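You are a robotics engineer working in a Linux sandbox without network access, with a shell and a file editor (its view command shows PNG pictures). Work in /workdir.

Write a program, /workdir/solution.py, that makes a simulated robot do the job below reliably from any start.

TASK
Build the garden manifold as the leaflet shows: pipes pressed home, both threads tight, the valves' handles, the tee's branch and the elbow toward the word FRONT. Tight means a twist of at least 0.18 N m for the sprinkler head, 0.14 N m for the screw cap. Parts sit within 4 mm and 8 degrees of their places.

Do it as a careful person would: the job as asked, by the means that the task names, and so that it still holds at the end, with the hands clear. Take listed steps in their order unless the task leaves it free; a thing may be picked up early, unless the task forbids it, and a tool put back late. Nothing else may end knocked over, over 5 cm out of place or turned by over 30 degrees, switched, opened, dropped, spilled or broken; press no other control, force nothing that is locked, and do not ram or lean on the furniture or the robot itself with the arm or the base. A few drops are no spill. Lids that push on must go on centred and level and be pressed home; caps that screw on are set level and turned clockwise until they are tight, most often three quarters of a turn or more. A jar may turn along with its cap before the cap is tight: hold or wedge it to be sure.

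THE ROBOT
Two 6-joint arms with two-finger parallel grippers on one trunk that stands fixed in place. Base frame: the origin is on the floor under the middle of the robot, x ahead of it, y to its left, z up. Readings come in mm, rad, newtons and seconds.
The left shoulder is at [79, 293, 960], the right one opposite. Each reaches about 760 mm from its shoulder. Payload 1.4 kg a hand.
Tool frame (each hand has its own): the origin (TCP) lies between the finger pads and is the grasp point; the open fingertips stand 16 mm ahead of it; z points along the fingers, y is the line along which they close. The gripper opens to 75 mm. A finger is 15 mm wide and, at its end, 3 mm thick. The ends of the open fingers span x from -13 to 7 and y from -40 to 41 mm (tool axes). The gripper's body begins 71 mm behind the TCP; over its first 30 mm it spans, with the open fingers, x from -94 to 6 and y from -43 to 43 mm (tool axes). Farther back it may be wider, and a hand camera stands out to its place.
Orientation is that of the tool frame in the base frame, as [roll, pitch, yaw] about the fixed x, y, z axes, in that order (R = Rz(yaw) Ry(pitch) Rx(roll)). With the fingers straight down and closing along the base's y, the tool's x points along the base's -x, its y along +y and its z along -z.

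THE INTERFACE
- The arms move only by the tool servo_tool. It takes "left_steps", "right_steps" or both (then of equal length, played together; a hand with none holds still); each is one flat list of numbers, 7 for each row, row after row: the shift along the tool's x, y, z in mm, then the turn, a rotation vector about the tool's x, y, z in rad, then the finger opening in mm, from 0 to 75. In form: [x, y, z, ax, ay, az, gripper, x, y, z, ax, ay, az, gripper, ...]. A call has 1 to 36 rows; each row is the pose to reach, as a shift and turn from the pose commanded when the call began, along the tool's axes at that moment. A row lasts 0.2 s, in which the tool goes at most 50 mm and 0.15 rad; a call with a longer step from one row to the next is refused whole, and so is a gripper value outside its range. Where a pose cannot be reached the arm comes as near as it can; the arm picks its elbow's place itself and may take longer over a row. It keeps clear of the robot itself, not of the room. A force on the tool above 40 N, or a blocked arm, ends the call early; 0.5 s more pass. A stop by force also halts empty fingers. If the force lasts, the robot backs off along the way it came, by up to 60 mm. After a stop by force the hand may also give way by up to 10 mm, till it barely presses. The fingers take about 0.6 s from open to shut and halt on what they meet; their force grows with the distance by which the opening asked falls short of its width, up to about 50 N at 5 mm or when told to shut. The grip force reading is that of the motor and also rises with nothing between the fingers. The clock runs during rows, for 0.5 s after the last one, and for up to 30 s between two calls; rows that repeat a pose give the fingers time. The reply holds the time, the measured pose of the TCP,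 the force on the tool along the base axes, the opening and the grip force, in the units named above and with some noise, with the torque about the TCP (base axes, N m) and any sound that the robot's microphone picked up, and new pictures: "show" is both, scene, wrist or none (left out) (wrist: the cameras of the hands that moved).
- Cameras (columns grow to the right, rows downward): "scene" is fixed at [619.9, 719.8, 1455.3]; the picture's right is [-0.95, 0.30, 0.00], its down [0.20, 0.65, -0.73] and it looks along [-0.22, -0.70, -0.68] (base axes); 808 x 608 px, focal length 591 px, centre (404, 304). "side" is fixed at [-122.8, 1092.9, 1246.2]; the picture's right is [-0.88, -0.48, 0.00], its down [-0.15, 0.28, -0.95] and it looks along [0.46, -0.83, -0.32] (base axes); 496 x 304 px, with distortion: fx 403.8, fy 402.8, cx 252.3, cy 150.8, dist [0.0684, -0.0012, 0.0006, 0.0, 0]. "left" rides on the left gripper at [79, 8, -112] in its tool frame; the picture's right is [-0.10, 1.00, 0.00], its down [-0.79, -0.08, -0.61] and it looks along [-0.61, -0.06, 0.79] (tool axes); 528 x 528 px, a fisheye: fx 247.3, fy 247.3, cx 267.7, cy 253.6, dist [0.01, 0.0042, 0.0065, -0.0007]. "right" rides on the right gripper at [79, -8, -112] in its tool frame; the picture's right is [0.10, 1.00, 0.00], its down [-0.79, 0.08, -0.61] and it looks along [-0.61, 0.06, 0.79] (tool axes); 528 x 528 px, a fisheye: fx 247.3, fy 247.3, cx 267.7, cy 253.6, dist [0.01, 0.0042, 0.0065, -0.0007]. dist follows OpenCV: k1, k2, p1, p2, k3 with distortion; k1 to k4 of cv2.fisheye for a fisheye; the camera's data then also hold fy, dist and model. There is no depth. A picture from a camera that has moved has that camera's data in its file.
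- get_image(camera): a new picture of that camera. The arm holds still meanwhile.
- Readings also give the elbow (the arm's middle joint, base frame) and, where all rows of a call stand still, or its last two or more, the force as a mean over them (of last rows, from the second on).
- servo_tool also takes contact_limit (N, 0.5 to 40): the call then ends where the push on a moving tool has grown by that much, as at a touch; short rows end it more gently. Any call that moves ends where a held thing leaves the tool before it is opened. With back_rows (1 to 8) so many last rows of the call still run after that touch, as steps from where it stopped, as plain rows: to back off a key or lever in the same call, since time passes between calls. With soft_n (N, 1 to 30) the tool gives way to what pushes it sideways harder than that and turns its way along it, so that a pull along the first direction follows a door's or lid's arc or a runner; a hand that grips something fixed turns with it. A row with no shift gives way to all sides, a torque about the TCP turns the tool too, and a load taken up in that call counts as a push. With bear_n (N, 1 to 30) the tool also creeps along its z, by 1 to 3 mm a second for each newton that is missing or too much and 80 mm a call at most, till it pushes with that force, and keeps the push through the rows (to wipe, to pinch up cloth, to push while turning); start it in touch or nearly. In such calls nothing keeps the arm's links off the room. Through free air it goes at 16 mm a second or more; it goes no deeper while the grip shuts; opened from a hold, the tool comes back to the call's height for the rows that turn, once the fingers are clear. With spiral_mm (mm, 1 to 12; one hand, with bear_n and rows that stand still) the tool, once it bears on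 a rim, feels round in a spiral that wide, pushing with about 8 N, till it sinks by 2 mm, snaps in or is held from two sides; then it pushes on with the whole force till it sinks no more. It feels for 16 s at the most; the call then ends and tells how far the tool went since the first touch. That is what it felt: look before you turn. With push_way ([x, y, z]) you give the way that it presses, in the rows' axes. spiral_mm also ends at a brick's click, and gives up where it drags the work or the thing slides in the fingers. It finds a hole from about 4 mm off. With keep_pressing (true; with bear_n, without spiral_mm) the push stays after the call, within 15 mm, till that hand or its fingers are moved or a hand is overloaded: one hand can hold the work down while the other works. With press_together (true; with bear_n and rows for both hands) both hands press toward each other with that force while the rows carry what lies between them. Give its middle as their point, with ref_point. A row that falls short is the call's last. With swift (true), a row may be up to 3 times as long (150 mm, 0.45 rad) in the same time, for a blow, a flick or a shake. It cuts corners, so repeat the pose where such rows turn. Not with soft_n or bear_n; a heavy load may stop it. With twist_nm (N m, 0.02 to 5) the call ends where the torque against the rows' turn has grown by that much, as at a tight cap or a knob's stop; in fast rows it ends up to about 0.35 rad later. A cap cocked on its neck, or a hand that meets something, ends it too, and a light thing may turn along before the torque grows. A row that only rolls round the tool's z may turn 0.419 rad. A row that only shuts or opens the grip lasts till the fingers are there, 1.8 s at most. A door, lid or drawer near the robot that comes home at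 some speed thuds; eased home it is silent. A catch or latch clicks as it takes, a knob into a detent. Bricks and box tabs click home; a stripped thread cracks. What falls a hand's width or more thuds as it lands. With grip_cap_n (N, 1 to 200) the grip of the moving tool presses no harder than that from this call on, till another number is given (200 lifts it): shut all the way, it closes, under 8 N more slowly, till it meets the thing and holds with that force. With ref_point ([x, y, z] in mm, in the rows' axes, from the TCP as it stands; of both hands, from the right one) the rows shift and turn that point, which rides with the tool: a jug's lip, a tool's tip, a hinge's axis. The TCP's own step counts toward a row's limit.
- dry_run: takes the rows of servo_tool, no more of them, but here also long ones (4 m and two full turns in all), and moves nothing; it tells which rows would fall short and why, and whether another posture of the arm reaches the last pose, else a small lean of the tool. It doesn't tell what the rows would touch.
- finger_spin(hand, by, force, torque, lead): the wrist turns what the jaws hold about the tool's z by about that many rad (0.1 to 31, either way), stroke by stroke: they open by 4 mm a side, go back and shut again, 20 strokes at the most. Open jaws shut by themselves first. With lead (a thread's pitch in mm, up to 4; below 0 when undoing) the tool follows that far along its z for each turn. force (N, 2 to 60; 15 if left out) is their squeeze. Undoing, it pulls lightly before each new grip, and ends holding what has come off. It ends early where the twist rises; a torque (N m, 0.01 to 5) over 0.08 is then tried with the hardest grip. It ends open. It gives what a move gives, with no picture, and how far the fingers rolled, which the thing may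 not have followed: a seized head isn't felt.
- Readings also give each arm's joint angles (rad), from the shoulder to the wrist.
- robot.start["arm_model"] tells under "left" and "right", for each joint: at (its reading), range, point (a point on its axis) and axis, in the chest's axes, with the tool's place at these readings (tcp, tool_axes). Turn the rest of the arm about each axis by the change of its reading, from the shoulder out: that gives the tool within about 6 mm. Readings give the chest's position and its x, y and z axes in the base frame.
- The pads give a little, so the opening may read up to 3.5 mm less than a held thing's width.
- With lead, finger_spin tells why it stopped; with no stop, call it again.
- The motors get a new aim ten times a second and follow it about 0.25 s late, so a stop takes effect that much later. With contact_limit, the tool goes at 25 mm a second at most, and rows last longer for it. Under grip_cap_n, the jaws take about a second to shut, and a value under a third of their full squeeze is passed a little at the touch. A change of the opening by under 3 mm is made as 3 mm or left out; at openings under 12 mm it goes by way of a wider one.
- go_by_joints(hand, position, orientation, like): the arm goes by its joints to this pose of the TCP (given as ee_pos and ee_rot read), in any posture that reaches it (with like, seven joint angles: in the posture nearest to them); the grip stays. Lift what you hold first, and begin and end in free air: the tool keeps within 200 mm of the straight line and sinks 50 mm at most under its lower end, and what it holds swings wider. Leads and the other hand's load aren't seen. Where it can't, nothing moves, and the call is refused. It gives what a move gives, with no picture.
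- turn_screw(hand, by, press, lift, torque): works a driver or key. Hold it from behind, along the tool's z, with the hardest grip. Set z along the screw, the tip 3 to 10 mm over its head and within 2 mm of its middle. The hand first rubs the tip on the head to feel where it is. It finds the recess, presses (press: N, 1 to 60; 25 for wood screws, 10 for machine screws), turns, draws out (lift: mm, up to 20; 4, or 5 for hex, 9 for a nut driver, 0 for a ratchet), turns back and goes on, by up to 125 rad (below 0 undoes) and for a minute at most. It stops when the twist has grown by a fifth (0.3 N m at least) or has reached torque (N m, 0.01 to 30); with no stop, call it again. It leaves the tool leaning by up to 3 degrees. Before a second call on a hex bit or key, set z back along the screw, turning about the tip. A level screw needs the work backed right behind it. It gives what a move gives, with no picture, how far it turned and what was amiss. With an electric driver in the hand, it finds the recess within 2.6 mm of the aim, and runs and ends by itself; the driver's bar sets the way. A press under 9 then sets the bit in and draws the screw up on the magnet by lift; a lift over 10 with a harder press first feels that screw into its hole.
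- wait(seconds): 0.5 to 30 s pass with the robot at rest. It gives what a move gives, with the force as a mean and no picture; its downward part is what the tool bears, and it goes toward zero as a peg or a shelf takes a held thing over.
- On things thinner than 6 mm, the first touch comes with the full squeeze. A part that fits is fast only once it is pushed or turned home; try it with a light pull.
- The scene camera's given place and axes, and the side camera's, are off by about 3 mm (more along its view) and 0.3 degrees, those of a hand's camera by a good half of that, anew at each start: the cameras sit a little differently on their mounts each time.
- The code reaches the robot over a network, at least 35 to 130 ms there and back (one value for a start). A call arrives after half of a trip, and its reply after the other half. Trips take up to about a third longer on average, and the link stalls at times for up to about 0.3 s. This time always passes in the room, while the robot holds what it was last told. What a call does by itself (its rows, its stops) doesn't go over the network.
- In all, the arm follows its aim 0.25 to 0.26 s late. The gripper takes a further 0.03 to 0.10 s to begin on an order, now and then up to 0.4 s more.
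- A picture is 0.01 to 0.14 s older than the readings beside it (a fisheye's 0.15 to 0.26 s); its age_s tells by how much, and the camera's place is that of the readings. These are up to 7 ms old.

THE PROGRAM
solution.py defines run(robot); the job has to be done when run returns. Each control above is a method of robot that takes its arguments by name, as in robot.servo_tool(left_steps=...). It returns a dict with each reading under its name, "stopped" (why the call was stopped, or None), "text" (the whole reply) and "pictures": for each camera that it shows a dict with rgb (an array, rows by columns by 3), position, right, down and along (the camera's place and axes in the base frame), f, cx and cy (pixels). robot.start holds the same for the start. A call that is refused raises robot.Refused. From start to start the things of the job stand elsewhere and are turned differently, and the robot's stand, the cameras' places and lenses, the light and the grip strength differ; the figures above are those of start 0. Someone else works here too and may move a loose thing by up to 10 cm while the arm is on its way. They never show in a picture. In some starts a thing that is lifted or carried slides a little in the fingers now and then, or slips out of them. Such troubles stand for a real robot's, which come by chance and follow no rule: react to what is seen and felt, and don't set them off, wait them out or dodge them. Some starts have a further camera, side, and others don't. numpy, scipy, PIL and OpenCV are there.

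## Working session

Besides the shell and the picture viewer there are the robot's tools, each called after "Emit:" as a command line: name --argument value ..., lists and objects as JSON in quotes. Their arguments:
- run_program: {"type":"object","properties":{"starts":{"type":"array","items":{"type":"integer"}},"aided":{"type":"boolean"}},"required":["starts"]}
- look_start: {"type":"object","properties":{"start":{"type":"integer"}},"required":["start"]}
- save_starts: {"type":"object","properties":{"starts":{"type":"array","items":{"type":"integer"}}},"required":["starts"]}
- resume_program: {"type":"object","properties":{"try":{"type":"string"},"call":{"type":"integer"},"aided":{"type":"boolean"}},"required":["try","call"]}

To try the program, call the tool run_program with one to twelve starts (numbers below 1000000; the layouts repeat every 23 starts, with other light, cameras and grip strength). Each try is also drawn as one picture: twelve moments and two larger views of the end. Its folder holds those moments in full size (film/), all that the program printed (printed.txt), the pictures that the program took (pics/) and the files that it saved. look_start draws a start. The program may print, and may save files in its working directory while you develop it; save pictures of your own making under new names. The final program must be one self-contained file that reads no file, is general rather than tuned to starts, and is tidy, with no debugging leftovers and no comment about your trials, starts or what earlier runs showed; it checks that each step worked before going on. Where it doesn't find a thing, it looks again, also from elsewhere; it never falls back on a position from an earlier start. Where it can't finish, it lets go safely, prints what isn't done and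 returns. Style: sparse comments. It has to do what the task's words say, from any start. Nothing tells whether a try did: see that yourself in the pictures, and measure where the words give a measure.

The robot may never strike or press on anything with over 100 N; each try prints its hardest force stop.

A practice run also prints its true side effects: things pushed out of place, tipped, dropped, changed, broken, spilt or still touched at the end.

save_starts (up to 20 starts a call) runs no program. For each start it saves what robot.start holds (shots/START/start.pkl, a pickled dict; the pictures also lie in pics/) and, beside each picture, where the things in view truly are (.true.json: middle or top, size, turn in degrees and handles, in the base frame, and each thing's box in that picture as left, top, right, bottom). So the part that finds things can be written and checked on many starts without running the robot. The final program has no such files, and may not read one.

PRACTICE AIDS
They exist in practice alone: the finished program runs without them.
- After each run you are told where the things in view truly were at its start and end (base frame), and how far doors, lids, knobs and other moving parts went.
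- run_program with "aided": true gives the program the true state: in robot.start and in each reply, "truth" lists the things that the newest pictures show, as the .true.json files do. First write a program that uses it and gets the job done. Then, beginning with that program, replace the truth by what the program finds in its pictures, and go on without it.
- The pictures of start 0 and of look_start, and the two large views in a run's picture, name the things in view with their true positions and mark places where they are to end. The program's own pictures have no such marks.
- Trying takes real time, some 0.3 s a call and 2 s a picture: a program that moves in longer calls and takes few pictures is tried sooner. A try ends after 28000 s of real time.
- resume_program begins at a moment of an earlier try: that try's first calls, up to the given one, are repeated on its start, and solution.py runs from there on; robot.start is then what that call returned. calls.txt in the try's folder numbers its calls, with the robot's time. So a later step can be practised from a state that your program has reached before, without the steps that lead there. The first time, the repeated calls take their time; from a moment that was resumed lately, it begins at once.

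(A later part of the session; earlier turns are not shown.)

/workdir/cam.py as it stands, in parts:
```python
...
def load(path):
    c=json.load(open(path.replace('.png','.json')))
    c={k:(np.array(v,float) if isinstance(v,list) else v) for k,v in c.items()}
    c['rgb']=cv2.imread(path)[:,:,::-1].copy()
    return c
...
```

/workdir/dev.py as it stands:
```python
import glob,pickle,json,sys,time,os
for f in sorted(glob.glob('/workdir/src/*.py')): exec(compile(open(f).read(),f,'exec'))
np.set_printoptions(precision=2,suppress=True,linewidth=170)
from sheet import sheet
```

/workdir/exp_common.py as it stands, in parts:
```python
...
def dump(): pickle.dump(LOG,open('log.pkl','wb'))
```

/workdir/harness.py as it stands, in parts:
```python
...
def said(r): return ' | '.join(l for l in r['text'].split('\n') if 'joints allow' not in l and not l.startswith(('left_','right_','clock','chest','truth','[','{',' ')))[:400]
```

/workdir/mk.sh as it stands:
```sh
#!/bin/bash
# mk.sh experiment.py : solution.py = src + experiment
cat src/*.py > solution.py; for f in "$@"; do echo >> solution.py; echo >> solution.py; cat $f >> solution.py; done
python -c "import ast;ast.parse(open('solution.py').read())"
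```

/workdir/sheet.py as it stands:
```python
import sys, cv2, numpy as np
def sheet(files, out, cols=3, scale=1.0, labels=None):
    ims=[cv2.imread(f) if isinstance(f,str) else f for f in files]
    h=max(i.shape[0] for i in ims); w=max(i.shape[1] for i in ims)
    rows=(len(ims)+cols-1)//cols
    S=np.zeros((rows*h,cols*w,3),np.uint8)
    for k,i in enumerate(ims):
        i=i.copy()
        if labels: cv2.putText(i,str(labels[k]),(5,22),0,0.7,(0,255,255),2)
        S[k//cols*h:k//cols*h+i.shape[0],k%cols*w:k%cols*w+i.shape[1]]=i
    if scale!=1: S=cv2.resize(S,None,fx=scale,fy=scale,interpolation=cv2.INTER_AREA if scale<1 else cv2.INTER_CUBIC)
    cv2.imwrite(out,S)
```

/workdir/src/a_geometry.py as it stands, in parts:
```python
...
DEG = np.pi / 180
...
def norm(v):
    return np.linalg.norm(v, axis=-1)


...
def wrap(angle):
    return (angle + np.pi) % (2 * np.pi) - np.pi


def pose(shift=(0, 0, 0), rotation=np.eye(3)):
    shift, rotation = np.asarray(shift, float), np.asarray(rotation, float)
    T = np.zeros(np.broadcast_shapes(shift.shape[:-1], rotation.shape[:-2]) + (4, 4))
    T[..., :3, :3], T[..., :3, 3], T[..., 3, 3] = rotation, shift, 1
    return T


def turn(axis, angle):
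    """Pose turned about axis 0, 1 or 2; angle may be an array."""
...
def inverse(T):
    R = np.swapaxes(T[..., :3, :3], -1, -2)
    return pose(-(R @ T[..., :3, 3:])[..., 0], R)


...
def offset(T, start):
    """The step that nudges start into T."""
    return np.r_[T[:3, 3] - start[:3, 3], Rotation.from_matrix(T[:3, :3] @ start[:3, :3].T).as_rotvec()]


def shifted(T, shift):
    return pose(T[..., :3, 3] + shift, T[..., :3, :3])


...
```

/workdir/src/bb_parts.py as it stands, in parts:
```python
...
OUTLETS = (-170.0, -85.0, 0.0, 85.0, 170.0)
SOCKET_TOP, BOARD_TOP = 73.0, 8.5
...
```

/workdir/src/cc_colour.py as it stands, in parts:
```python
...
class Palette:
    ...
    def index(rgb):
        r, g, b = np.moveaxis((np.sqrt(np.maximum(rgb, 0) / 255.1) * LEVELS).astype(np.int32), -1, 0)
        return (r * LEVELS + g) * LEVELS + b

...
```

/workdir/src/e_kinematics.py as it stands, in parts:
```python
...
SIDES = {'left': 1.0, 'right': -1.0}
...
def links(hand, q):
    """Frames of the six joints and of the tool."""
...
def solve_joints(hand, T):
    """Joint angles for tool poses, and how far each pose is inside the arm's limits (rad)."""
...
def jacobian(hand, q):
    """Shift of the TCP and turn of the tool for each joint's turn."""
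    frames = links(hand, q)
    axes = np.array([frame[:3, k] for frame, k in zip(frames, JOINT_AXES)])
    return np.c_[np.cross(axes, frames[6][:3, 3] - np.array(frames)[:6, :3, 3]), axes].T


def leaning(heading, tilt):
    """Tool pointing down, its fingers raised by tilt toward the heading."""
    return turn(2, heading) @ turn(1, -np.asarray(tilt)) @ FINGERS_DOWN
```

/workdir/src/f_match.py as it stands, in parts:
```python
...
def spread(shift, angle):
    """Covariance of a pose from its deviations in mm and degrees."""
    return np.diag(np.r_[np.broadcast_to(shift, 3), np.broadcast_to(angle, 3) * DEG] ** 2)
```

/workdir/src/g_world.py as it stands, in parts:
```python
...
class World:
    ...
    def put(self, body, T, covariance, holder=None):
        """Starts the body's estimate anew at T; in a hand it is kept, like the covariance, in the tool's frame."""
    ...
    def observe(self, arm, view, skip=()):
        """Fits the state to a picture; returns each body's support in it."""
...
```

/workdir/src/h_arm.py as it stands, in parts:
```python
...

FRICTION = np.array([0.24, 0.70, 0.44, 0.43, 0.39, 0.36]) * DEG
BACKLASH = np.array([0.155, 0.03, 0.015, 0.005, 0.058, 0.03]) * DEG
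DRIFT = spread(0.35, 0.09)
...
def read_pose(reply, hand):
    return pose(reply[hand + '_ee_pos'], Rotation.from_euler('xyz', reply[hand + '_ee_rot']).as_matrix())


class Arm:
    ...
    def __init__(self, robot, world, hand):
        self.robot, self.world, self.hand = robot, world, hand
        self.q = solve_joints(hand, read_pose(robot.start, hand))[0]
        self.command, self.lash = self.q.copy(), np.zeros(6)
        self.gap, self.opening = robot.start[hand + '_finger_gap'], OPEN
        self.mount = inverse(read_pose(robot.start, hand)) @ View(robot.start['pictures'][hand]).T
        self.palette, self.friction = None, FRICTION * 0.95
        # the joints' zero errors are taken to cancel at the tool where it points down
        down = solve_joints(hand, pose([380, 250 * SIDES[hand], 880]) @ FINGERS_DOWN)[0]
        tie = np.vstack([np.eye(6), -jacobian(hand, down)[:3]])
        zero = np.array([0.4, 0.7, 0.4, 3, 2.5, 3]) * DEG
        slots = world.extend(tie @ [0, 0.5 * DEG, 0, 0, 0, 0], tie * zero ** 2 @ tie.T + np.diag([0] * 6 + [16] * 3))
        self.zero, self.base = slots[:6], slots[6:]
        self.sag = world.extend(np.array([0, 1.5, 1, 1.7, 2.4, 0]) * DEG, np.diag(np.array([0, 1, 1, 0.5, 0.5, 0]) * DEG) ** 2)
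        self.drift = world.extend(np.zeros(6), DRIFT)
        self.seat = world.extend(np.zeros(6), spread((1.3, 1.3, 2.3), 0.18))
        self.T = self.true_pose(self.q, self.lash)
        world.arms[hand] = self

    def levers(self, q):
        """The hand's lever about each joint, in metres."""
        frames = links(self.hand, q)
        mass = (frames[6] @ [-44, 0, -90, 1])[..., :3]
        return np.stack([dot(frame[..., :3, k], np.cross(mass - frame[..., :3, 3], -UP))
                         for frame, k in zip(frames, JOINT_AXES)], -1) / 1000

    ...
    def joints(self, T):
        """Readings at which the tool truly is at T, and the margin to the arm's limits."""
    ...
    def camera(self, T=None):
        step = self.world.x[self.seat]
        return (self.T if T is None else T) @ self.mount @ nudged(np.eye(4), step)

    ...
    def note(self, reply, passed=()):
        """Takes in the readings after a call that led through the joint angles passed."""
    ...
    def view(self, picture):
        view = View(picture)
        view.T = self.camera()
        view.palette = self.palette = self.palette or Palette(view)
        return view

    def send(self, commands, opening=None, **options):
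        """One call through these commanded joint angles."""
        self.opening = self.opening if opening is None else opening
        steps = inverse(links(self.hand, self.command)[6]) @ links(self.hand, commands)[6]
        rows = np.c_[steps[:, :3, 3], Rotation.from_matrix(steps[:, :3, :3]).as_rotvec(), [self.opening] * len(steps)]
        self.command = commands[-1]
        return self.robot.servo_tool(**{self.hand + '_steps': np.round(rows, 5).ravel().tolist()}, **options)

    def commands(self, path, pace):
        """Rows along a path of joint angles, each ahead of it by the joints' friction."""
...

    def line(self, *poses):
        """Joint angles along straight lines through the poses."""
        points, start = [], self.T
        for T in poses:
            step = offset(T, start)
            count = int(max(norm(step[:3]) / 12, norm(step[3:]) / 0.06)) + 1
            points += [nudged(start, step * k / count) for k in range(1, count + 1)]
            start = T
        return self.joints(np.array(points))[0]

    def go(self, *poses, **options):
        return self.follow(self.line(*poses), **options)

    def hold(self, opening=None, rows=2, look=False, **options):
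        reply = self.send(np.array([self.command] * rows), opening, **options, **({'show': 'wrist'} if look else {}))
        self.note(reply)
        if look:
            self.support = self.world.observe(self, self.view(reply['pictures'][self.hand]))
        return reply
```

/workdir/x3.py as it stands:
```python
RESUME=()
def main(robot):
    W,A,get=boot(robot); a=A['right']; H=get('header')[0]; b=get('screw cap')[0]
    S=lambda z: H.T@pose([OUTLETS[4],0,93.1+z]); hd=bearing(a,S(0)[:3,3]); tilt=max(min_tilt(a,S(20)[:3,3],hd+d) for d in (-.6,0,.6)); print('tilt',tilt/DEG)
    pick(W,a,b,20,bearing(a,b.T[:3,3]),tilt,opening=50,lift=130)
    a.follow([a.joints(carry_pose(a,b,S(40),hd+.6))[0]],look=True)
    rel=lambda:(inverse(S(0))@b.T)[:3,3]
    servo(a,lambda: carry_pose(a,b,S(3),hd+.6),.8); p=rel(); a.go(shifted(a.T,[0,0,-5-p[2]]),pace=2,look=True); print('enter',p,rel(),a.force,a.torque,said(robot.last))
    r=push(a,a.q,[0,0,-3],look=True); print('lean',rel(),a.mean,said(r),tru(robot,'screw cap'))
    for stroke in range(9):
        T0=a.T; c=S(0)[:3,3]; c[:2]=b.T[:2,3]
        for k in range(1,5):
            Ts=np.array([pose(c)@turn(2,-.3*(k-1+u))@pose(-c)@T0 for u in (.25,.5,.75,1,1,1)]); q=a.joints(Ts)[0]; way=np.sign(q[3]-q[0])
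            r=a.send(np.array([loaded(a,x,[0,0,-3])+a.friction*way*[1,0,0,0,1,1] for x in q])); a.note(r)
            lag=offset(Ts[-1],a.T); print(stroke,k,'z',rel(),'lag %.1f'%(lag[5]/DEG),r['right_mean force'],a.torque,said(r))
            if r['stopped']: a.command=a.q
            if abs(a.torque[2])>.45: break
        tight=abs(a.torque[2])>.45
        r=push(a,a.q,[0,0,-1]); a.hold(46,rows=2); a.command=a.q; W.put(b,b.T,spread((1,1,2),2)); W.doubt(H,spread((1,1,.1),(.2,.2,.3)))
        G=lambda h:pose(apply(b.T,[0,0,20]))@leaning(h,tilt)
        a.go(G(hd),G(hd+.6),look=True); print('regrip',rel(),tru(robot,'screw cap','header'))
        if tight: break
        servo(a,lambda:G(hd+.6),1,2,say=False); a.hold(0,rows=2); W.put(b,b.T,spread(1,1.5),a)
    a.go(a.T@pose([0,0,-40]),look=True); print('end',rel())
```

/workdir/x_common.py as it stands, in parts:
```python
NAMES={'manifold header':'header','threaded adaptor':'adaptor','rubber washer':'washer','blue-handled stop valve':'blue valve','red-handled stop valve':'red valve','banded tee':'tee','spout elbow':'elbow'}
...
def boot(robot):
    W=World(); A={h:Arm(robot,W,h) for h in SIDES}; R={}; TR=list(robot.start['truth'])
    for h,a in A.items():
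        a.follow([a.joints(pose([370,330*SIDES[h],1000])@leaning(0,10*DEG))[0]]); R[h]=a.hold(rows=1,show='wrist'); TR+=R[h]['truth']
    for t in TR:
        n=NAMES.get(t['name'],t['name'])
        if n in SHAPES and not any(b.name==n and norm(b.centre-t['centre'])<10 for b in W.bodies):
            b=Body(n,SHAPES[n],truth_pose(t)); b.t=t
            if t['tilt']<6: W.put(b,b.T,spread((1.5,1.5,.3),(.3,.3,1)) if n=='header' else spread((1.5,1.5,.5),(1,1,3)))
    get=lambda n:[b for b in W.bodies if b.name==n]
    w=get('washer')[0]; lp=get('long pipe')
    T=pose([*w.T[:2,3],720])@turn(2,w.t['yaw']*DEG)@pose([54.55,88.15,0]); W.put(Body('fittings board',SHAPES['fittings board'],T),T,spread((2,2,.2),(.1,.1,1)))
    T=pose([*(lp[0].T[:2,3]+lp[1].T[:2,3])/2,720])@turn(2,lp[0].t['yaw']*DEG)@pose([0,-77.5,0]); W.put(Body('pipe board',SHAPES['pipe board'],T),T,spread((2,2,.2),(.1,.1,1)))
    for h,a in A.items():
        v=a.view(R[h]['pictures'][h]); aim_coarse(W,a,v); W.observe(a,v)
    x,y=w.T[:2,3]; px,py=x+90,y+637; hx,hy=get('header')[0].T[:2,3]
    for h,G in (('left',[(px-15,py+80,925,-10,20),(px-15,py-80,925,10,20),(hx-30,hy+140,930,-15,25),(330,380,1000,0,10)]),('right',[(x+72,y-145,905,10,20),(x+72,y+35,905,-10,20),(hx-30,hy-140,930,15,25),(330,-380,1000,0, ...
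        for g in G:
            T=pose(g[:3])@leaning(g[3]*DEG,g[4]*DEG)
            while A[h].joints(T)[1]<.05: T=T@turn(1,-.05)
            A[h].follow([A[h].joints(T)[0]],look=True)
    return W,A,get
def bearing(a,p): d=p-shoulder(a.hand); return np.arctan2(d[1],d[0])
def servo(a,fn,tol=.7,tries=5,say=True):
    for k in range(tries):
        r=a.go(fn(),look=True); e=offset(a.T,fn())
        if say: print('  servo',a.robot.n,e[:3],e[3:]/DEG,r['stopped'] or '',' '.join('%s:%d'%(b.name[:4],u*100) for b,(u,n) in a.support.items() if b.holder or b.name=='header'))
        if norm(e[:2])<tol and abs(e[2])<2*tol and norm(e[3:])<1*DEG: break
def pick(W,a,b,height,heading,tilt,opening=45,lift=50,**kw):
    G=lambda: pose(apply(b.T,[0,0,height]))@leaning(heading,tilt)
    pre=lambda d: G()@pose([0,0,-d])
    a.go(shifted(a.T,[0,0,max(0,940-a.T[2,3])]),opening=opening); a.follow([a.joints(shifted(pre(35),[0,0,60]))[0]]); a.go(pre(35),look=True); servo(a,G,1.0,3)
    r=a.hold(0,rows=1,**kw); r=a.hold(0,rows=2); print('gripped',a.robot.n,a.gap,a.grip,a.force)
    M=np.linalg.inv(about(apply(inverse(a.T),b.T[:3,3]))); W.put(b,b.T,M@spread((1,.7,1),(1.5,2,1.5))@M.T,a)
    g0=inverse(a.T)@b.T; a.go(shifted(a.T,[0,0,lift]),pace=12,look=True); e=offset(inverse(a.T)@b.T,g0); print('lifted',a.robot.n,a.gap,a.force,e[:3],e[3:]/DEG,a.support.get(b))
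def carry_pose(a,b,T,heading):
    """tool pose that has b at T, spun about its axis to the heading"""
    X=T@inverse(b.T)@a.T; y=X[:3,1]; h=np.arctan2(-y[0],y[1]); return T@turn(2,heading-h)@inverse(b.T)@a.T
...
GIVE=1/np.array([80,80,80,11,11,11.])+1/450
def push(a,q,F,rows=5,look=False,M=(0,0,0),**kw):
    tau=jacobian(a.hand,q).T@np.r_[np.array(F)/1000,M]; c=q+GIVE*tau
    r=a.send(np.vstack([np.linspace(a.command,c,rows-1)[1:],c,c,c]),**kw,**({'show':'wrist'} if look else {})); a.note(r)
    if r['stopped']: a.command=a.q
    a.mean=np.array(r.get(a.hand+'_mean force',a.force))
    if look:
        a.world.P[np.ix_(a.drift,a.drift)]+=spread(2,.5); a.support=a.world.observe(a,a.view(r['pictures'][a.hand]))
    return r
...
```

View /workdir/v/a.png

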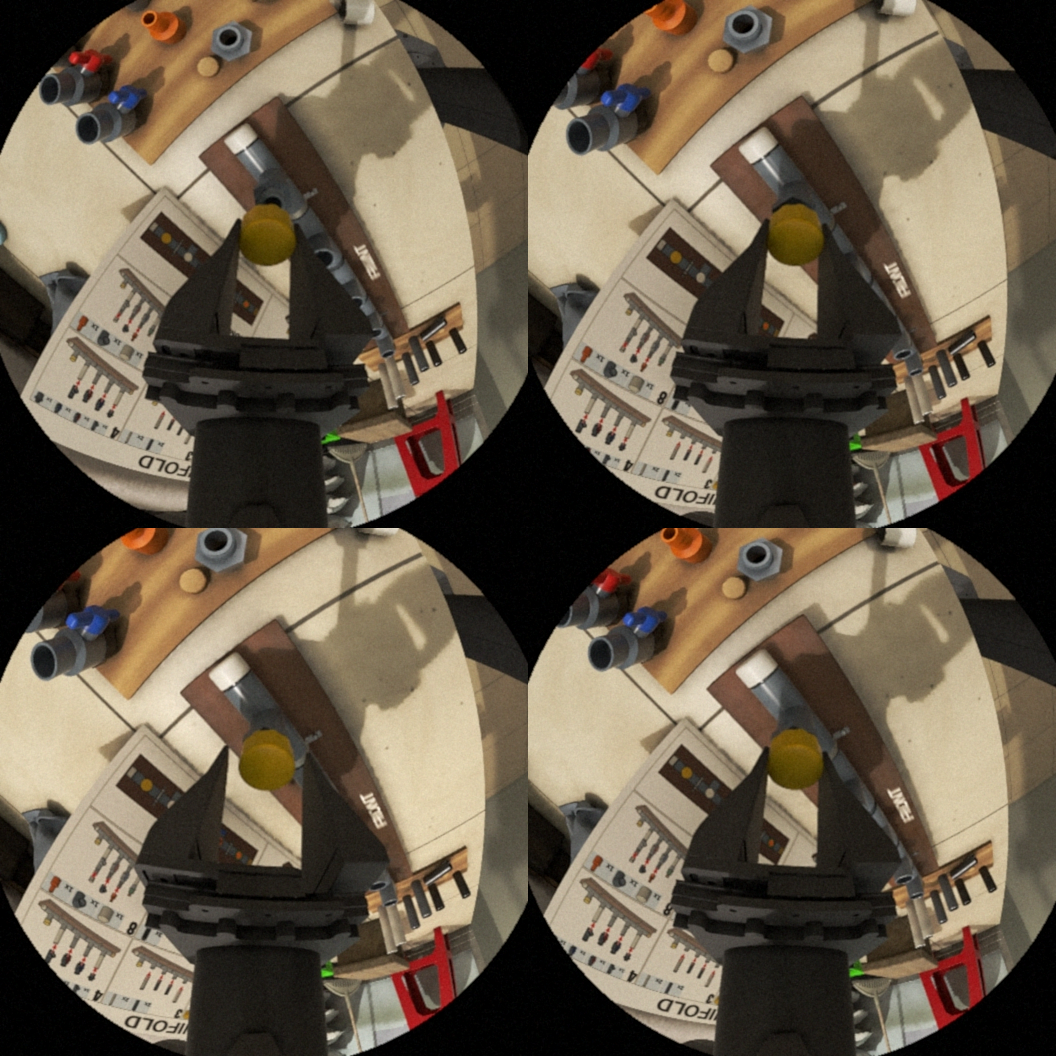

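```bash
cd /workdir; tail -4 runs/014_start55/calls.txt | cut -c1-150; sed -i "s#^RESUME=.*#RESUME=('/workdir/runs/014_start55',114)#; s/range(9)/range(18)/; s/>.45/>.7/g" x3.py; sed -i "s/    a.go(a.T@pose(\[0,0,-40\]),look=True); print('end',rel())/    a.hold(50,rows=3); a.go(a.T@pose([0,0,-40]),look=True); print('end',rel())/" x3.py; ./mk.sh harness.py x_common.py x3.py; tail -3 x3.py
```

```text
112 236.6 s servo_tool
113 238.2 s servo_tool
114 239.5 s servo_tool
115 241.6 s servo_tool
        if tight: break
        servo(a,lambda:G(hd+.6),1,2,say=False); a.hold(0,rows=2); W.put(b,b.T,spread(1,1.5),a)
    a.hold(50,rows=3); a.go(a.T@pose([0,0,-40]),look=True); print('end',rel())
```

Emit:
resume_program --try "014_start55" --call 114 --aided true

```text
start 55: the program ran to its end; ended at 404 s after 76 calls; force stops 0; side effects: none; picture: runs/015_start55/film.png
truly, at the start (base frame, mm): manifold header middle [499.0, -37.0, 767.0], turned -93.0 degrees; threaded adaptor middle [438.0, -327.0, 752.0], turned -46.0 degrees; rubber washer middle [377.0, -356.0, 738.0], turned -90.0 degrees; blue-handled stop valve middle [552.0, -356.0, 768.0], turned -90.0 degrees; red-handled stop valve middle [552.0, -411.0, 768.0], turned -90.0 degrees; banded tee middle [548.0, -466.0, 768.0], turned -90.0 degrees; hose tail middle [469.0, -383.0, 756.0], turned -90.0 degrees; spout elbow middle [454.0, -438.0, 756.0], turned -90.0 degrees; stop end middle [325.0, -291.0, 734.0], turned -124.0 degrees; long pipe middle [559.0, 312.0, 786.0], turned -90.0 degrees; short pipe middle [496.0, 312.0, 769.0], turned -90.0 degrees; short pipe middle [463.0, 248.0, 769.0], turned -90.0 degrees; long pipe middle [526.0, 248.0, 786.0], turned -90.0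 degrees; sprinkler head middle [377.0, -411.0, 751.0], turned -90.0 degrees; screw cap middle [391.0, -492.0, 738.0], turned 29.0 degrees; stub pipe middle [370.0, 312.0, 760.0], turned -90.0 degrees
truly, at the end (base frame, mm): manifold header middle [504.0, -38.0, 767.0], turned -95.0 degrees; threaded adaptor middle [438.0, -327.0, 752.0], turned -46.0 degrees; rubber washer middle [377.0, -356.0, 738.0], turned -90.0 degrees; blue-handled stop valve middle [552.0, -356.0, 768.0], turned -90.0 degrees; red-handled stop valve middle [552.0, -411.0, 768.0], turned -90.0 degrees; banded tee middle [548.0, -466.0, 768.0], turned -90.0 degrees; hose tail middle [469.0, -383.0, 756.0], turned -90.0 degrees; spout elbow middle [454.0, -438.0, 756.0], turned -90.0 degrees; stop end middle [325.0, -291.0, 734.0], turned -124.0 degrees; long pipe middle [559.0, 312.0, 786.0], turned -90.0 degrees; short pipe middle [496.0, 312.0, 769.0], turned -90.0 degrees; short pipe middle [463.0, 248.0, 769.0], turned -90.0 degrees; long pipe middle [526.0, 248.0, 786.0], turned -90.0 degrees; sprinkler head middle [377.0, -411.0, 751.0], turned -90.0 degrees; screw cap middle [490.0, -207.0, 811.0], turned 84.0 degrees; stub pipe middle [370.0, 312.0, 760.0], turned -90.0 degrees
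23 -10.84] lag -0.8 [0.19, 0.43, 1.96] [ 0.11 -0.03  0.04] 
11 4 z [ -0.22   0.03 -11.21] lag -0.8 [-0.15, -0.16, 2.25] [ 0.28 -0.24  0.06] 
regrip [ 0.76 -0.1  -9.93] [('manifo', [501.0, -38.0, 767.0], [720.0, 813.0], -92.0, 0), ('screw ', [494.0, -208.0, 813.0], [803.0, 822.0], 11.0, 0)]
12 1 z [  0.21  -0.71 -10.62] lag -0.6 [-2.26, -0.35, 1.98] [-0.01  0.02  0.05] 
12 2 z [ -0.37  -0.96 -10.72] lag -0.8 [0.34, -0.65, 1.84] [0.16 0.09 0.06] 
12 3 z [ -0.79  -0.95 -10.64] lag -0.7 [-0.69, -0.53, 1.79] [ 0.05 -0.06  0.06] 
12 4 z [ -0.72  -0.91 -11.06] lag -0.9 [1.55, -0.03, 4.5] [-0.01 -0.07  0.05] 
regrip [  0.51  -0.42 -10.27] [('manifo', [501.0, -37.0, 767.0], [720.0, 813.0], -92.0, 0), ('screw ', [494.0, -207.0, 812.0], [803.0, 822.0], -57.0, 0)]
13 1 z [ -0.68  -0.72 -10.95] lag -0.7 [0.72, -0.59, 3.59] [0.29 0.28 0.04] 
13 2 z [ -0.9   -0.49 -11.05] lag -0.9 [-0.04, -0.9, 2.53] [0.1  0.07 0.08] 
13 3 z [ -0.95  -0.18 -11.18] lag -0.7 [0.02, 0.12, 1.72] [-0.02 -0.07  0.04] 
13 4 z [ -1.19   0.12 -11.61] lag -0.7 [1.22, 0.48, 3.56] [ 0.01 -0.11  0.06] 
regrip [  0.39   0.31 -11.06] [('manifo', [501.0, -38.0, 767.0], [720.0, 813.0], -92.0, 0), ('screw ', [494.0, -207.0, 812.0], [802.0, 821.0], -126.0, 0)]
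14 1 z [ -0.87  -0.34 -11.9 ] lag -1.0 [0.38, -0.67, 2.81] [0.24 0.37 0.02] 
14 2 z [ -1.14   0.13 -12.07] lag -0.9 [-0.94, -0.98, 0.99] [0.09 0.01 0.03] 
14 3 z [ -1.33   0.81 -12.04] lag -0.8 [0.7, -0.18, 3.36] [ 0.01 -0.04  0.02] 
14 4 z [ -1.42   1.22 -12.17] lag -0.9 [2.71, 0.5, 3.91] [0.   0.04 0.02] 
regrip [ -0.16   0.47 -11.61] [('manifo', [502.0, -38.0, 767.0], [720.0, 813.0], -92.0, 0), ('screw ', [495.0, -208.0, 812.0], [802.0, 821.0], 167.0, 0)]
15 1 z [ -0.06  -0.06 -11.83] lag -0.7 [-2.21, -0.28, 1.42] [0.02 0.03 0.06] 
15 2 z [ -0.09  -0.03 -11.92] lag -0.6 [-1.76, 0.16, 1.77] [0.06 0.11 0.06] 
15 3 z [ -0.54   0.16 -12.07] lag -1.1 [1.0, -0.29, 4.42] [ 0.25 -0.13  0.06] 
15 4 z [ -0.5    0.08 -12.49] lag -1.8 [1.39, -0.16, 3.69] [ 0.05 -0.03  0.14] 
regrip [  0.41   0.2  -11.53] [('manifo', [502.0, -38.0, 767.0], [720.0, 813.0], -92.0, 0), ('screw ', [495.0, -208.0, 811.0], [802.0, 821.0], 100.0, 0)]
16 1 z [  0.24  -0.71 -12.13] lag -3.0 [-1.99, -1.26, 1.12] [ 0.09 -0.06  0.33] 
16 2 z [ -1.41  -3.07 -12.27] lag -5.7 [-1.39, -0.52, 1.31] [0.12 0.02 0.81] 
regrip [  0.17  -4.3  -11.96] [('manifo', [504.0, -38.0, 767.0], [720.0, 813.0], -95.0, 0), ('screw ', [490.0, -207.0, 811.0], [802.0, 821.0], 84.0, 0)]
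end [  0.29  -3.68 -11.42]
```

```bash
cd /workdir
cat t5.py t6.py; cat x_fric.py; python - <<'E'
import pickle
l=pickle.load(open('runs/014_start55/tape.pkl','rb'))
print(l[20][2]['text'][:1500])
E
```

```text
from dev import *
exec(open('harness.py').read())
def exact(log,h):
    C=read_pose(log[0][2],h); out=[]; Rp=C; g=75; t=0
    for n,(name,args,r) in enumerate(log[1:],1):
        if isinstance(r,str): continue
        if h+'_steps' in args:
            s=np.array(args[h+'_steps'][-7:]); C0=C; C=C@pose(s[:3],Rotation.from_rotvec(s[3:6]).as_matrix()); R=read_pose(r,h)
            Ra=Rp if r['stopped'] else R
            e=offset(C,Ra); dq=solve_joints(h,C)[0]-solve_joints(h,Ra)[0]
            if norm(e[:3])>30 or r['stopped']: print(n,round(r['clock']-t,1),len(args[h+'_steps'])//7,e[:3].round(),round(norm(e[:3])),round(norm(e[3:])/DEG),dq/DEG,r.get(h+'_mean force'),r[h+'_wrist_force'],said(r)[:90])
            if 'commanded pose is now' in r['text'] or (s[6]>40 and g<10): C=R
            Rp=R; g=s[6]
        t=r['clock']
for f in sys.argv[1:]: print(f); exact(pickle.load(open(f'runs/{f}/tape.pkl','rb')),'left')
from dev import *
exec(open('harness.py').read())
rows=[]
for f in sorted(glob.glob('runs/013_*/tape.pkl')):
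    log=pickle.load(open(f,'rb'))
    for h in SIDES:
        C=read_pose(log[0][2],h); qp=solve_joints(h,C)[0]; cp=qp
        for n,(name,args,r) in enumerate(log[1:30],1):
            if h+'_steps' not in args: continue
            S=np.array(args[h+'_steps']).reshape(-1,7); Cs=C@pose(S[:,:3],Rotation.from_rotvec(S[:,3:6]).as_matrix()); C=Cs[-1]
            q=solve_joints(h,read_pose(r,h))[0]; cs=np.vstack([cp,solve_joints(h,Cs)[0]]); c=cs[-1]
            if norm(r[h+'_wrist_force'])>2.5 or r['stopped']: qp=q; cp=c; continue
            d=np.diff(cs,axis=0); k=[i for i in range(len(d)) if norm(d[i])>1e-4]
            if k and S[-1,6]==S[0,6]:
                fr=links(h,q); lev2=(fr[3][:2,3]-fr[1][:2,3]); lev3=(fr[3][:2,3]-fr[2][:2,3]); tcp=fr[6][:2,3]
                rows.append(np.r_[int(f[14:16])*2+(h=='left'),n,c-q,q-qp,d[k[-1]],norm(lev2),norm(tcp-fr[1][:2,3]),norm(tcp-fr[2][:2,3]),norm(tcp-fr[3][:2,3]),q,r[h+'_finger_gap']])
            qp=q; cp=c
R=np.array(rows); print(R.shape); np.save('fric.npy',R)
for j in range(6):
    e=R[:,2+j]/DEG; dq=R[:,8+j]/DEG; dl=R[:,14+j]/DEG; lev=R[:,21+min(max(j-1,0),2)]; lv=(lev-lev.mean())/100
    for nm,m in (('big',(np.abs(dq)>3)&(dq*dl>0)),('small',(np.abs(dq)>.12)&(np.abs(dq)<1.5)&(dq*dl>0))):
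        s=np.sign(dq); A=np.c_[s,s*lv,np.ones(len(s)),lv][m]; x=np.linalg.lstsq(A,e[m],rcond=None)[0]; res=e[m]-A@x
        g=R[m,0]; per=[(res*s[m])[g==u].mean() for u in set(g) if (g==u).sum()>=5]
        print(j+1,nm,m.sum(),'lev',round(lev.mean()),x,'res %.3f'%res.std(),'per-arm band sd %.3f'%np.std(per))
import pickle
def run(robot):
    LOG=[]
    def rd(r,h): return pose(r[h+'_ee_pos'],Rotation.from_euler('xyz',r[h+'_ee_rot']).as_matrix())
    C={h:rd(robot.start,h) for h in SIDES}
    def send(Q,tag,**kw):
        args={}
        for h in SIDES:
            T=links(h,np.array(Q[h]))[6]; rel=inverse(C[h])@T
            args[h+'_steps']=[float(x) for x in np.c_[rel[:,:3,3],Rotation.from_matrix(rel[:,:3,:3]).as_rotvec(),np.full(len(T),75)].ravel()]; C[h]=T[-1]
        r=robot.servo_tool(**args,**kw)
        if r['stopped'] or 'reach' in r['text']: print(r['text'][:300])
        LOG.append((tag,r['clock'],{h:(Q[h][-1],solve_joints(h,rd(r,h))[0],r[h+'_joint angles'],r[h+'_wrist_force']) for h in SIDES}))
    for x,z,tilt,hd in ((480,960,30,-20),(400,900,10,0),(560,980,50,-35)):
        q1={h:solve_joints(h,pose([x,s*170,z])@leaning(s*hd*DEG,tilt*DEG))[0] for h,s in SIDES.items()}
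        q0={h:solve_joints(h,C[h])[0] for h in SIDES}
        send({h:np.linspace(q0[h],q1[h],21)[1:] for h in SIDES},'go')
        for k in range(4): send({h:[q1[h]] for h in SIDES},'hold')
        for d in list(range(1,7))+list(range(5,-7,-1))+list(range(-5,7)): send({h:[q1[h]+d*.3*DEG] for h in SIDES},'step')
        for k in range(4): send({h:[q1[h]+1.8*DEG] for h in SIDES},'hold')
        rng=np.random.default_rng(x)
        for k in range(16):
            d=rng.uniform(-2,2,6)*DEG; q0={h:solve_joints(h,C[h])[0] for h in SIDES}
            send({h:np.linspace(q0[h],q1[h]+d,3 if k<8 else 7)[1:] for h in SIDES},'rand')
    pickle.dump(LOG,open('log.pkl','wb'))
clock: 47.5
left_ee_pos: [333.7, 381.2, 1001.9]
left_ee_rot: [3.133, 0.248, 3.099]
left_wrist_force: [-0.4, 0.2, 0.0]
left_mean force: [0.48, -0.04, 0.0]
left_wrist_torque: [0.02, -0.02, -0.01]
left_finger_gap: 75.1
left_grasp_force: 0.1
left_joint angles: [-0.281, -0.007, 0.0, 1.731, 1.18, 1.501, -0.314]
left_elbow: [77.0, 305.0, 1224.1]
right_ee_pos: [491.7, -210.0, 870.9]
right_ee_rot: [-3.107, -0.025, -2.359]
right_wrist_force: [-1.9, -1.0, -0.9]
right_mean force: [-2.93, -0.68, -0.44]
right_wrist_torque: [0.02, -0.02, -0.03]
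right_finger_gap: 30.9
right_grasp_force: 49.7
right_joint angles: [0.271, 0.906, 0.0, 0.958, 1.283, 1.613, -0.513]
right_elbow: [279.1, -239.0, 1123.2]
right joints allow a turn about the tool's z of: [2.618, -1.571]
chest position: [-0.0, 0.1, 960.0]
chest axes: [[1.0, 0.0, 0.0], [0.0, 1.0, 0.0], [0.0, 0.0, 1.0]]
```

```bash
cd /workdir; cat > x_fric2.py <<'E'
import pickle
def run(robot):
    LOG=[]
    C={h:read_pose(robot.start,h) for h in SIDES}
    def send(Q,tag,**kw):
        args={}
        for h in SIDES:
            T=links(h,np.array(Q[h]))[6]; rel=inverse(C[h])@T
            args[h+'_steps']=[float(x) for x in np.c_[rel[:,:3,3],Rotation.from_matrix(rel[:,:3,:3]).as_rotvec(),np.full(len(T),75)].ravel()]; C[h]=T[-1]
        r=robot.servo_tool(**args,**kw)
        LOG.append((tag,r['clock'],{h:(Q[h][-1],solve_joints(h,read_pose(r,h))[0]) for h in SIDES}))
    q1={h:solve_joints(h,pose([560,s*250,980])@leaning(-s*.2,45*DEG))[0] for h,s in SIDES.items()}
    q0={h:solve_joints(h,C[h])[0] for h in SIDES}
    send({h:np.linspace(q0[h],q1[h]-2*DEG,21)[1:] for h in SIDES},'go')
    for rep in range(2):
        for d in list(range(-20,20))+list(range(20,-20,-1)): send({h:[q1[h]+d*.1*DEG] for h in SIDES},'step')
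    for k in range(20): send({h:[q1[h]-1.9*DEG] for h in SIDES},'hold')
    pickle.dump(LOG,open('log.pkl','wb'))
E
./mk.sh x_fric2.py
```

```text
(no output)
```

Emit:
run_program --starts '[60]'

```text
start 60: the program ran to its end; ended at 148 s after 181 calls; force stops 0; side effects: none; picture: runs/016_start60/film.png
truly, at the start (base frame, mm): manifold header middle [520.0, -40.0, 767.0], turned -90.0 degrees; threaded adaptor middle [414.0, -252.0, 743.0], turned -154.0 degrees; rubber washer middle [377.0, -356.0, 738.0], turned -90.0 degrees; blue-handled stop valve middle [552.0, -356.0, 768.0], turned -90.0 degrees; red-handled stop valve middle [552.0, -411.0, 768.0], turned -90.0 degrees; banded tee middle [548.0, -466.0, 768.0], turned -90.0 degrees; hose tail middle [491.0, -366.0, 756.0], turned -20.0 degrees; spout elbow middle [454.0, -438.0, 756.0], turned -90.0 degrees; stop end middle [430.0, -484.0, 744.0], turned -94.0 degrees; long pipe middle [541.0, 325.0, 786.0], turned -84.0 degrees; short pipe middle [478.0, 318.0, 769.0], turned -84.0 degrees; short pipe middle [451.0, 251.0, 769.0], turned -84.0 degrees; long pipe middle [514.0, 258.0, 786.0], turned -84.0 degrees; sprinkler head middle [377.0, -411.0, 751.0], turned -90.0 degrees; screw cap middle [365.0, -504.0, 738.0], turned 60.0 degrees; stub pipe middle [352.0, 306.0, 760.0], turned -84.0 degrees
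truly, at the end (base frame, mm): manifold header middle [520.0, -40.0, 767.0], turned -90.0 degrees; threaded adaptor middle [414.0, -252.0, 743.0], turned -154.0 degrees; rubber washer middle [377.0, -356.0, 738.0], turned -90.0 degrees; blue-handled stop valve middle [552.0, -356.0, 768.0], turned -90.0 degrees; red-handled stop valve middle [552.0, -411.0, 768.0], turned -90.0 degrees; banded tee middle [548.0, -466.0, 768.0], turned -90.0 degrees; hose tail middle [491.0, -366.0, 756.0], turned -20.0 degrees; spout elbow middle [454.0, -438.0, 756.0], turned -90.0 degrees; stop end middle [430.0, -484.0, 744.0], turned -94.0 degrees; long pipe middle [541.0, 325.0, 786.0], turned -84.0 degrees; short pipe middle [478.0, 318.0, 769.0], turned -84.0 degrees; short pipe middle [451.0, 251.0, 769.0], turned -84.0 degrees; long pipe middle [514.0, 258.0, 786.0], turned -84.0 degrees; sprinkler head middle [377.0, -411.0, 751.0], turned -90.0 degrees; screw cap middle [365.0, -504.0, 738.0], turned 60.0 degrees; stub pipe middle [352.0, 306.0, 760.0], turned -84.0 degrees
```

```bash
cd /workdir; python - <<'E'
from dev import *
L=pickle.load(open('runs/016_start60/log.pkl','rb'))[1:]
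im=np.full((6*150,1100,3),255,np.uint8)
for k,h in enumerate(SIDES):
    c=np.array([l[2][h][0] for l in L])/DEG; q=np.array([l[2][h][1] for l in L])/DEG
    for j in range(6):
        y0=j*150+75; cv2.line(im,(0,y0),(1100,y0),(200,200,200))
        for g in (-.5,.5): cv2.line(im,(0,int(y0-g*70)),(1100,int(y0-g*70)),(235,235,235))
        P=np.c_[np.arange(len(c))*6,y0-(c-q)[:,j]*70].astype(np.int32); cv2.polylines(im,[P],False,(255,0,0) if k else (0,0,255),1,cv2.LINE_AA)
    e=c-q
    print(h,'fwd',e[100:120].mean(0),e[100:120].std(0),'back',e[140:160].mean(0),e[140:160].std(0),'rep',[round(np.corrcoef(np.r_[e[20:40,j]-e[20:40,j].mean(),e[60:80,j]-e[60:80,j].mean()],np.r_[e[100:120,j]-e[100:120,j].mean(),e[140:160,j]-e[140:160,j].mean()])[0,1],2) for j in range(6)])
    print(np.abs(jacobian(h,q[0]*DEG)[:3]*DEG))
cv2.imwrite('v/a.png',im)
E
```

```text
left fwd [0.11 0.61 0.25 0.13 0.49 0.31] [0.05 0.1  0.17 0.17 0.11 0.07] back [-0.36 -0.83 -0.52 -0.29 -0.13 -0.23] [0.07 0.08 0.16 0.17 0.14 0.08] rep [np.float64(0.17), np.float64(-0.12), np.float64(0.09), np.float64(-0.07), np.float64(0.22), np.float64(0.33)]
[[1.31 0.86 3.44 3.28 0.52 0.21]
 [8.89 0.11 0.42 0.4  2.85 0.74]
 [0.   8.63 7.08 2.68 0.15 0.01]]
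right fwd [0.14 0.68 0.27 0.3  0.44 0.4 ] [0.08 0.09 0.14 0.26 0.09 0.11] back [-0.41 -0.97 -0.18 -0.32 -0.14 -0.25] [0.07 0.08 0.16 0.17 0.18 0.09] rep [np.float64(0.36), np.float64(-0.28), np.float64(-0.2), np.float64(-0.2), np.float64(0.08), np.float64(0.17)]
[[0.56 0.97 3.4  3.27 0.22 0.09]
 [8.9  0.05 0.18 0.17 2.89 0.76]
 [0.   8.57 7.13 2.73 0.06 0.  ]]
```

View /workdir/v/a.png

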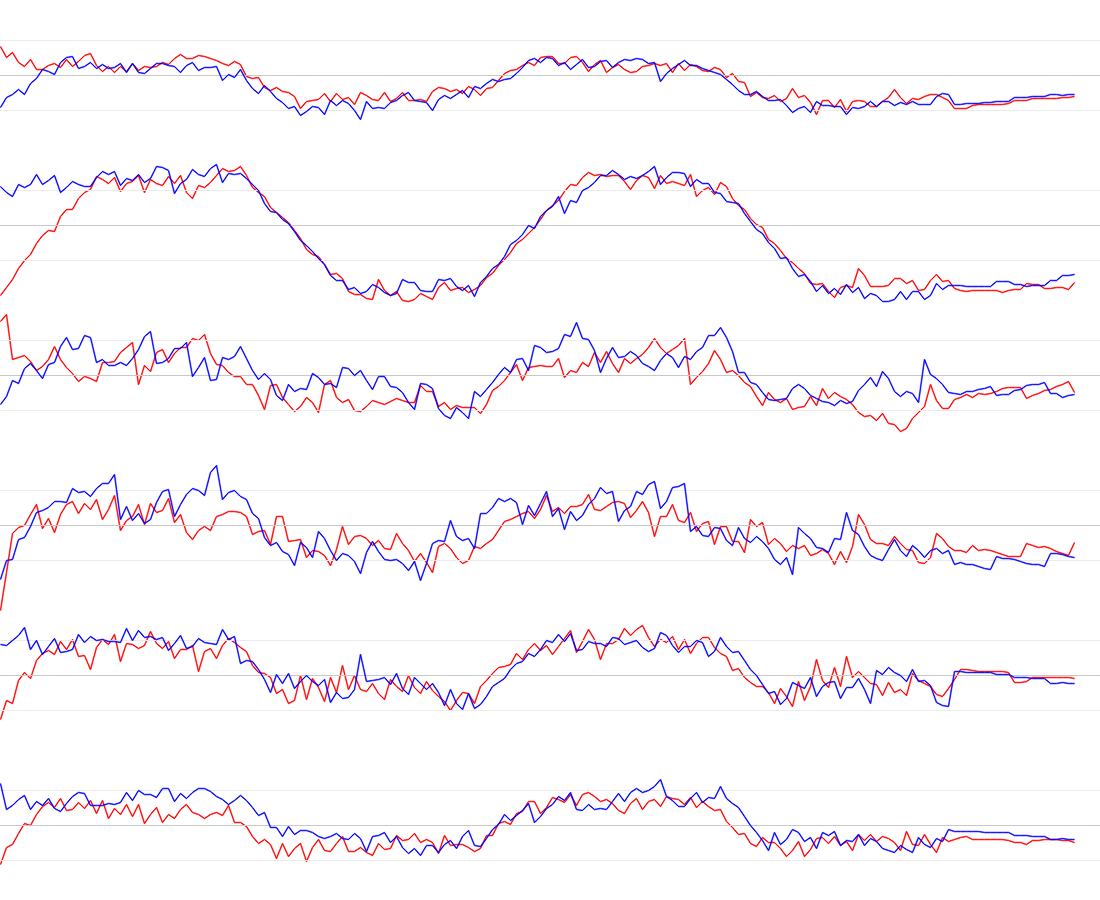

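```bash
cd /workdir; python - <<'E'
s=open('src/h_arm.py').read()
s=s.replace("FRICTION = np.array([0.24, 0.70, 0.44, 0.43, 0.39, 0.36]) * DEG\n","GIVE = 1 / np.array([80.0, 80, 80, 11, 11, 11]) + 1 / 450\n")
s=s.replace("        self.palette, self.friction = None, FRICTION * 0.95\n","        self.palette, self.unsure = None, np.ones(6)\n")
a=s.index("    def send(self"); b=s.index("    def line(self")
s=s[:a]+'''    def friction(self, q):
        """How far each joint trails its command while it moves."""
        band = np.array([0.24, 0.06, 0.40, 0.32, 0.31, 0.31])
        band[1] += 1.6 * abs(self.levers(q)[1])
        return band * DEG

    def lead(self, q, force):
        """How far the command has to lead each joint for the tool to push with this force."""
        return GIVE * (jacobian(self.hand, q)[:3].T @ force) / 1000

    def send(self, commands, passed=(), opening=None, look=False, **options):
        """Plays rows of commanded joint angles; returns whether the arm got through them."""
        opening = self.opening if opening is None else opening
        letting_go, self.opening = self.opening == 0 < opening, opening
        chunks = np.array_split(np.vstack([commands] + [commands[-1]] * (2 if look else 0)), len(commands) // 34 + 1)
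        for chunk in chunks:
            steps = inverse(links(self.hand, self.command)[6]) @ links(self.hand, chunk)[6]
            rows = np.c_[steps[:, :3, 3], Rotation.from_matrix(steps[:, :3, :3]).as_rotvec(), [opening] * len(steps)]
            reply = self.robot.servo_tool(**{self.hand + '_steps': np.round(rows, 5).ravel().tolist()}, **options,
                                          **({'show': 'wrist'} if look and chunk is chunks[-1] else {}))
            self.command, self.stopped, self.text = chunk[-1], reply['stopped'], reply['text']
            if self.stopped:
                break
        self.note(reply, () if self.stopped else passed)
        if self.stopped or letting_go:
            self.command, self.unsure = self.q, np.ones(6)
        if look and self.hand in reply['pictures']:
            self.support = self.world.observe(self, self.view(reply['pictures'][self.hand]))
        return not self.stopped

    def rows(self, path, pace, force=np.zeros(3)):
        """Commands along a path of joint angles, ahead of it by the joints' friction and by a push."""
        rows, start = [], self.q
        way = np.clip((self.command - self.q - self.lead(self.q, force)) / self.friction(self.q), -1, 1)
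        for end in path:
            step = offset(*links(self.hand, np.array([end, start]))[6])
            count = int(max(norm(step[:3]) / pace, max(norm(step[3:]), np.abs(end - start).max()) / 0.1)) + 1
            ahead = np.sign(end - start)
            way = ahead + (way - ahead) * np.exp(-np.abs(end - start) / (0.1 * DEG))
            rows += list(np.linspace(start, end, count + 1)[1:] + self.friction(end) * way + self.lead(end, force))
            start = end
        return np.array(rows), way

    def follow(self, path, pace=30.0, **options):
        """Moves through free air along a path of joint angles."""
        before, (rows, way) = self.q, self.rows(path, pace)
        if not self.send(np.vstack([rows, rows[-1]]), path[:-1], **options):
            return False
        # the true command is not reported, so it is inferred from where the joints come to rest
        band = self.friction(self.q)
        moved = (np.abs(way) > 0.9) & ((self.q - before) * way > 0.15 * DEG)
        error = self.q + band * np.where(moved, way, np.clip((self.command - self.q) / band, -1.2, 1.2)) - self.command
        self.command = self.command + error * np.maximum(self.unsure, 0.3)
        self.unsure = np.where(moved, self.unsure / (1 + self.unsure), self.unsure)
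        return True

'''+s[b:]
s=s[:s.index("    def hold(self")]+'''    def hold(self, opening=None, rows=2, **options):
        return self.send(np.array([self.command] * rows), opening=opening, **options)
'''
open('src/h_arm.py','w').write(s)
s=open('x_common.py').read()
s=s.replace("R[h]=a.hold(rows=1,show='wrist')","a.hold(rows=1,show='wrist'); R[h]=robot.last")
s=s.replace("r['stopped'] or ''","a.stopped or ''")
s=s[:s.index('GIVE=')]+'''
def tru(robot,*names): return [(t['name'][:6],t['centre'],t['foot_top_z'],t['yaw'],t['tilt']) for t in robot.last.get('truth',[]) if NAMES.get(t['name'],t['name']) in names]
def min_tilt(a,p,heading,margin=.12):
    for t in range(0,80,2):
        if a.joints(pose(p)@leaning(heading,t*DEG))[1]>margin and a.joints(pose(p+[0,0,30])@leaning(heading,t*DEG))[1]>.05: return t*DEG
def bear(a,poses,F,pace=3,look=True,**kw):
    path=a.line(*poses); rows,way=a.rows(path,pace,np.array([0,0,-F])); rows=np.vstack([rows,rows[-1],rows[-1]]); a.send(rows,path[:-1],look=look,**kw); a.mean=np.array(a.robot.last.get(a.hand+'_mean force',a.force))
def pulse(a,q,F,stay=3):
    c=q+a.lead(q,np.array([0,0,-F])); n=max(4,int(norm(offset(*links(a.hand,np.array([c,q]))[6])[:3])/32)+1)
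    a.send(np.vstack([np.linspace(a.command,c,n+1)[1:],[c]*stay,np.linspace(c,q+a.lead(q,np.array([0,0,-2.])),n+1)[1:]]))
def spun(T,c,ang): return pose(c)@turn(2,ang)@pose(-np.array(c))@T
def insert(W,a,b,S,hd,depth=21,top=36):
    rel=lambda:(inverse(S(0))@b.T)[:3,3]
    for t in range(4):
        a.go(carry_pose(a,b,S(12),hd),look=True); servo(a,lambda: carry_pose(a,b,S(5),hd),1.2,3,say=False); p=rel()
        T=carry_pose(a,b,S(-2),hd); a.go(carry_pose(a,b,S(1),hd),pace=3); p1=rel(); bear(a,[T],4); print(b.name,'enter',a.robot.n,p,p1,rel(),a.mean,said(a.robot.last))
        if rel()[2]<-3.5: break
        bear(a,[shifted(T,[1.5*np.cos(u),1.5*np.sin(u),-.3*u]) for u in np.arange(0,7,1.)],4); print('  wiggle',rel(),a.mean,said(a.robot.last))
        if rel()[2]<-3.5: break
    bear(a,[shifted(a.T,[0,0,-depth-rel()[2]])],3); print('  in',rel(),a.mean,said(a.robot.last)); q0=a.q; z0=a.T[2,3]
    if 'snap' in a.text or not top: return
    for F in range(8,top+1,4):
        pulse(a,q0,F); print('  F',F,'%.1f'%(a.T[2,3]-z0),said(a.robot.last)[:100])
        if 'snap' in a.text or a.stopped: break
    a.hold(look=True); print('  home',rel(),tru(a.robot,b.name))
def leave(W,a,b,opening=50):
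    a.hold(opening,rows=3); W.put(b,b.T,spread((1,1,2),2)); a.go(a.T@pose([0,0,-30]),look=True); a.go(shifted(a.T@pose([0,0,-20]),[0,0,20]))
def park(a): a.follow([a.joints(pose([270,450*SIDES[a.hand],1030])@leaning(0,10*DEG))[0]])
'''
open('x_common.py','w').write(s)
E
cat > x4.py <<'E'
RESUME=()
def main(robot):
    W,A,get=boot(robot); a=A['left']; H=get('header')[0]; b=p1=sorted(get('long pipe'),key=lambda b:b.T[0,3])[0]
    S=lambda z: H.T@pose([OUTLETS[0],0,SOCKET_TOP+z]); tilt=35*DEG
    pick(W,a,b,100,bearing(a,b.T[:3,3]),tilt,lift=130)
    hd=bearing(a,S(0)[:3,3]); a.follow([a.joints(carry_pose(a,b,S(60),hd))[0]],look=True); insert(W,a,b,S,hd)
    T=a.T; c=b.T[:3,3]
    for ang in (-.1,-.2,-.3,-.2,0): bear(a,[spun(T,c,ang)],3); print('twist',ang,a.torque,tru(robot,'long pipe','header'),said(robot.last))
    leave(W,a,b); park(a)
    a=A['right']; b=get('adaptor')[0]; S=lambda z: p1.T@pose([0,0,115+z]); hd=bearing(a,S(0)[:3,3]); tilt=min_tilt(a,S(30)[:3,3],hd)+4*DEG; print('tilt',tilt/DEG)
    a.follow([a.joints(pose(b.T[:3,3]+[0,0,150])@leaning(0,.3))[0]],look=True)
    yaw=np.arctan2(b.T[1,0],b.T[0,0])-np.pi/2; h0=bearing(a,b.T[:3,3]); h0+=wrap((yaw-h0)*6)/6
    pick(W,a,b,30,h0,tilt,opening=55,lift=200)
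    a.follow([a.joints(carry_pose(a,b,S(25),hd))[0]],look=True); insert(W,a,b,S,hd)
    T=a.T; c=b.T[:3,3]
    for ang in (-.1,-.2,-.3,-.2,0): bear(a,[spun(T,c,ang)],3); print('twist',ang,a.torque,tru(robot,'adaptor','header'),said(robot.last))
    leave(W,a,b); park(a)
    L=A['left']; L.follow([L.joints(pose([300,130,1060])@leaning(-60*DEG,75*DEG))[0]])
    for hd in (0,90,-90):
        a.follow([a.joints(pose([380,-170,930])@leaning(hd*DEG,0))[0]]); L.hold(look=True); pickle.dump((L.camera(),a.T,a.q,robot.last['pictures']['left']),open(f'hand{hd}.pkl','wb'))
    park(L)
E
./mk.sh harness.py x_common.py x4.py
```

```text
(no output)
```

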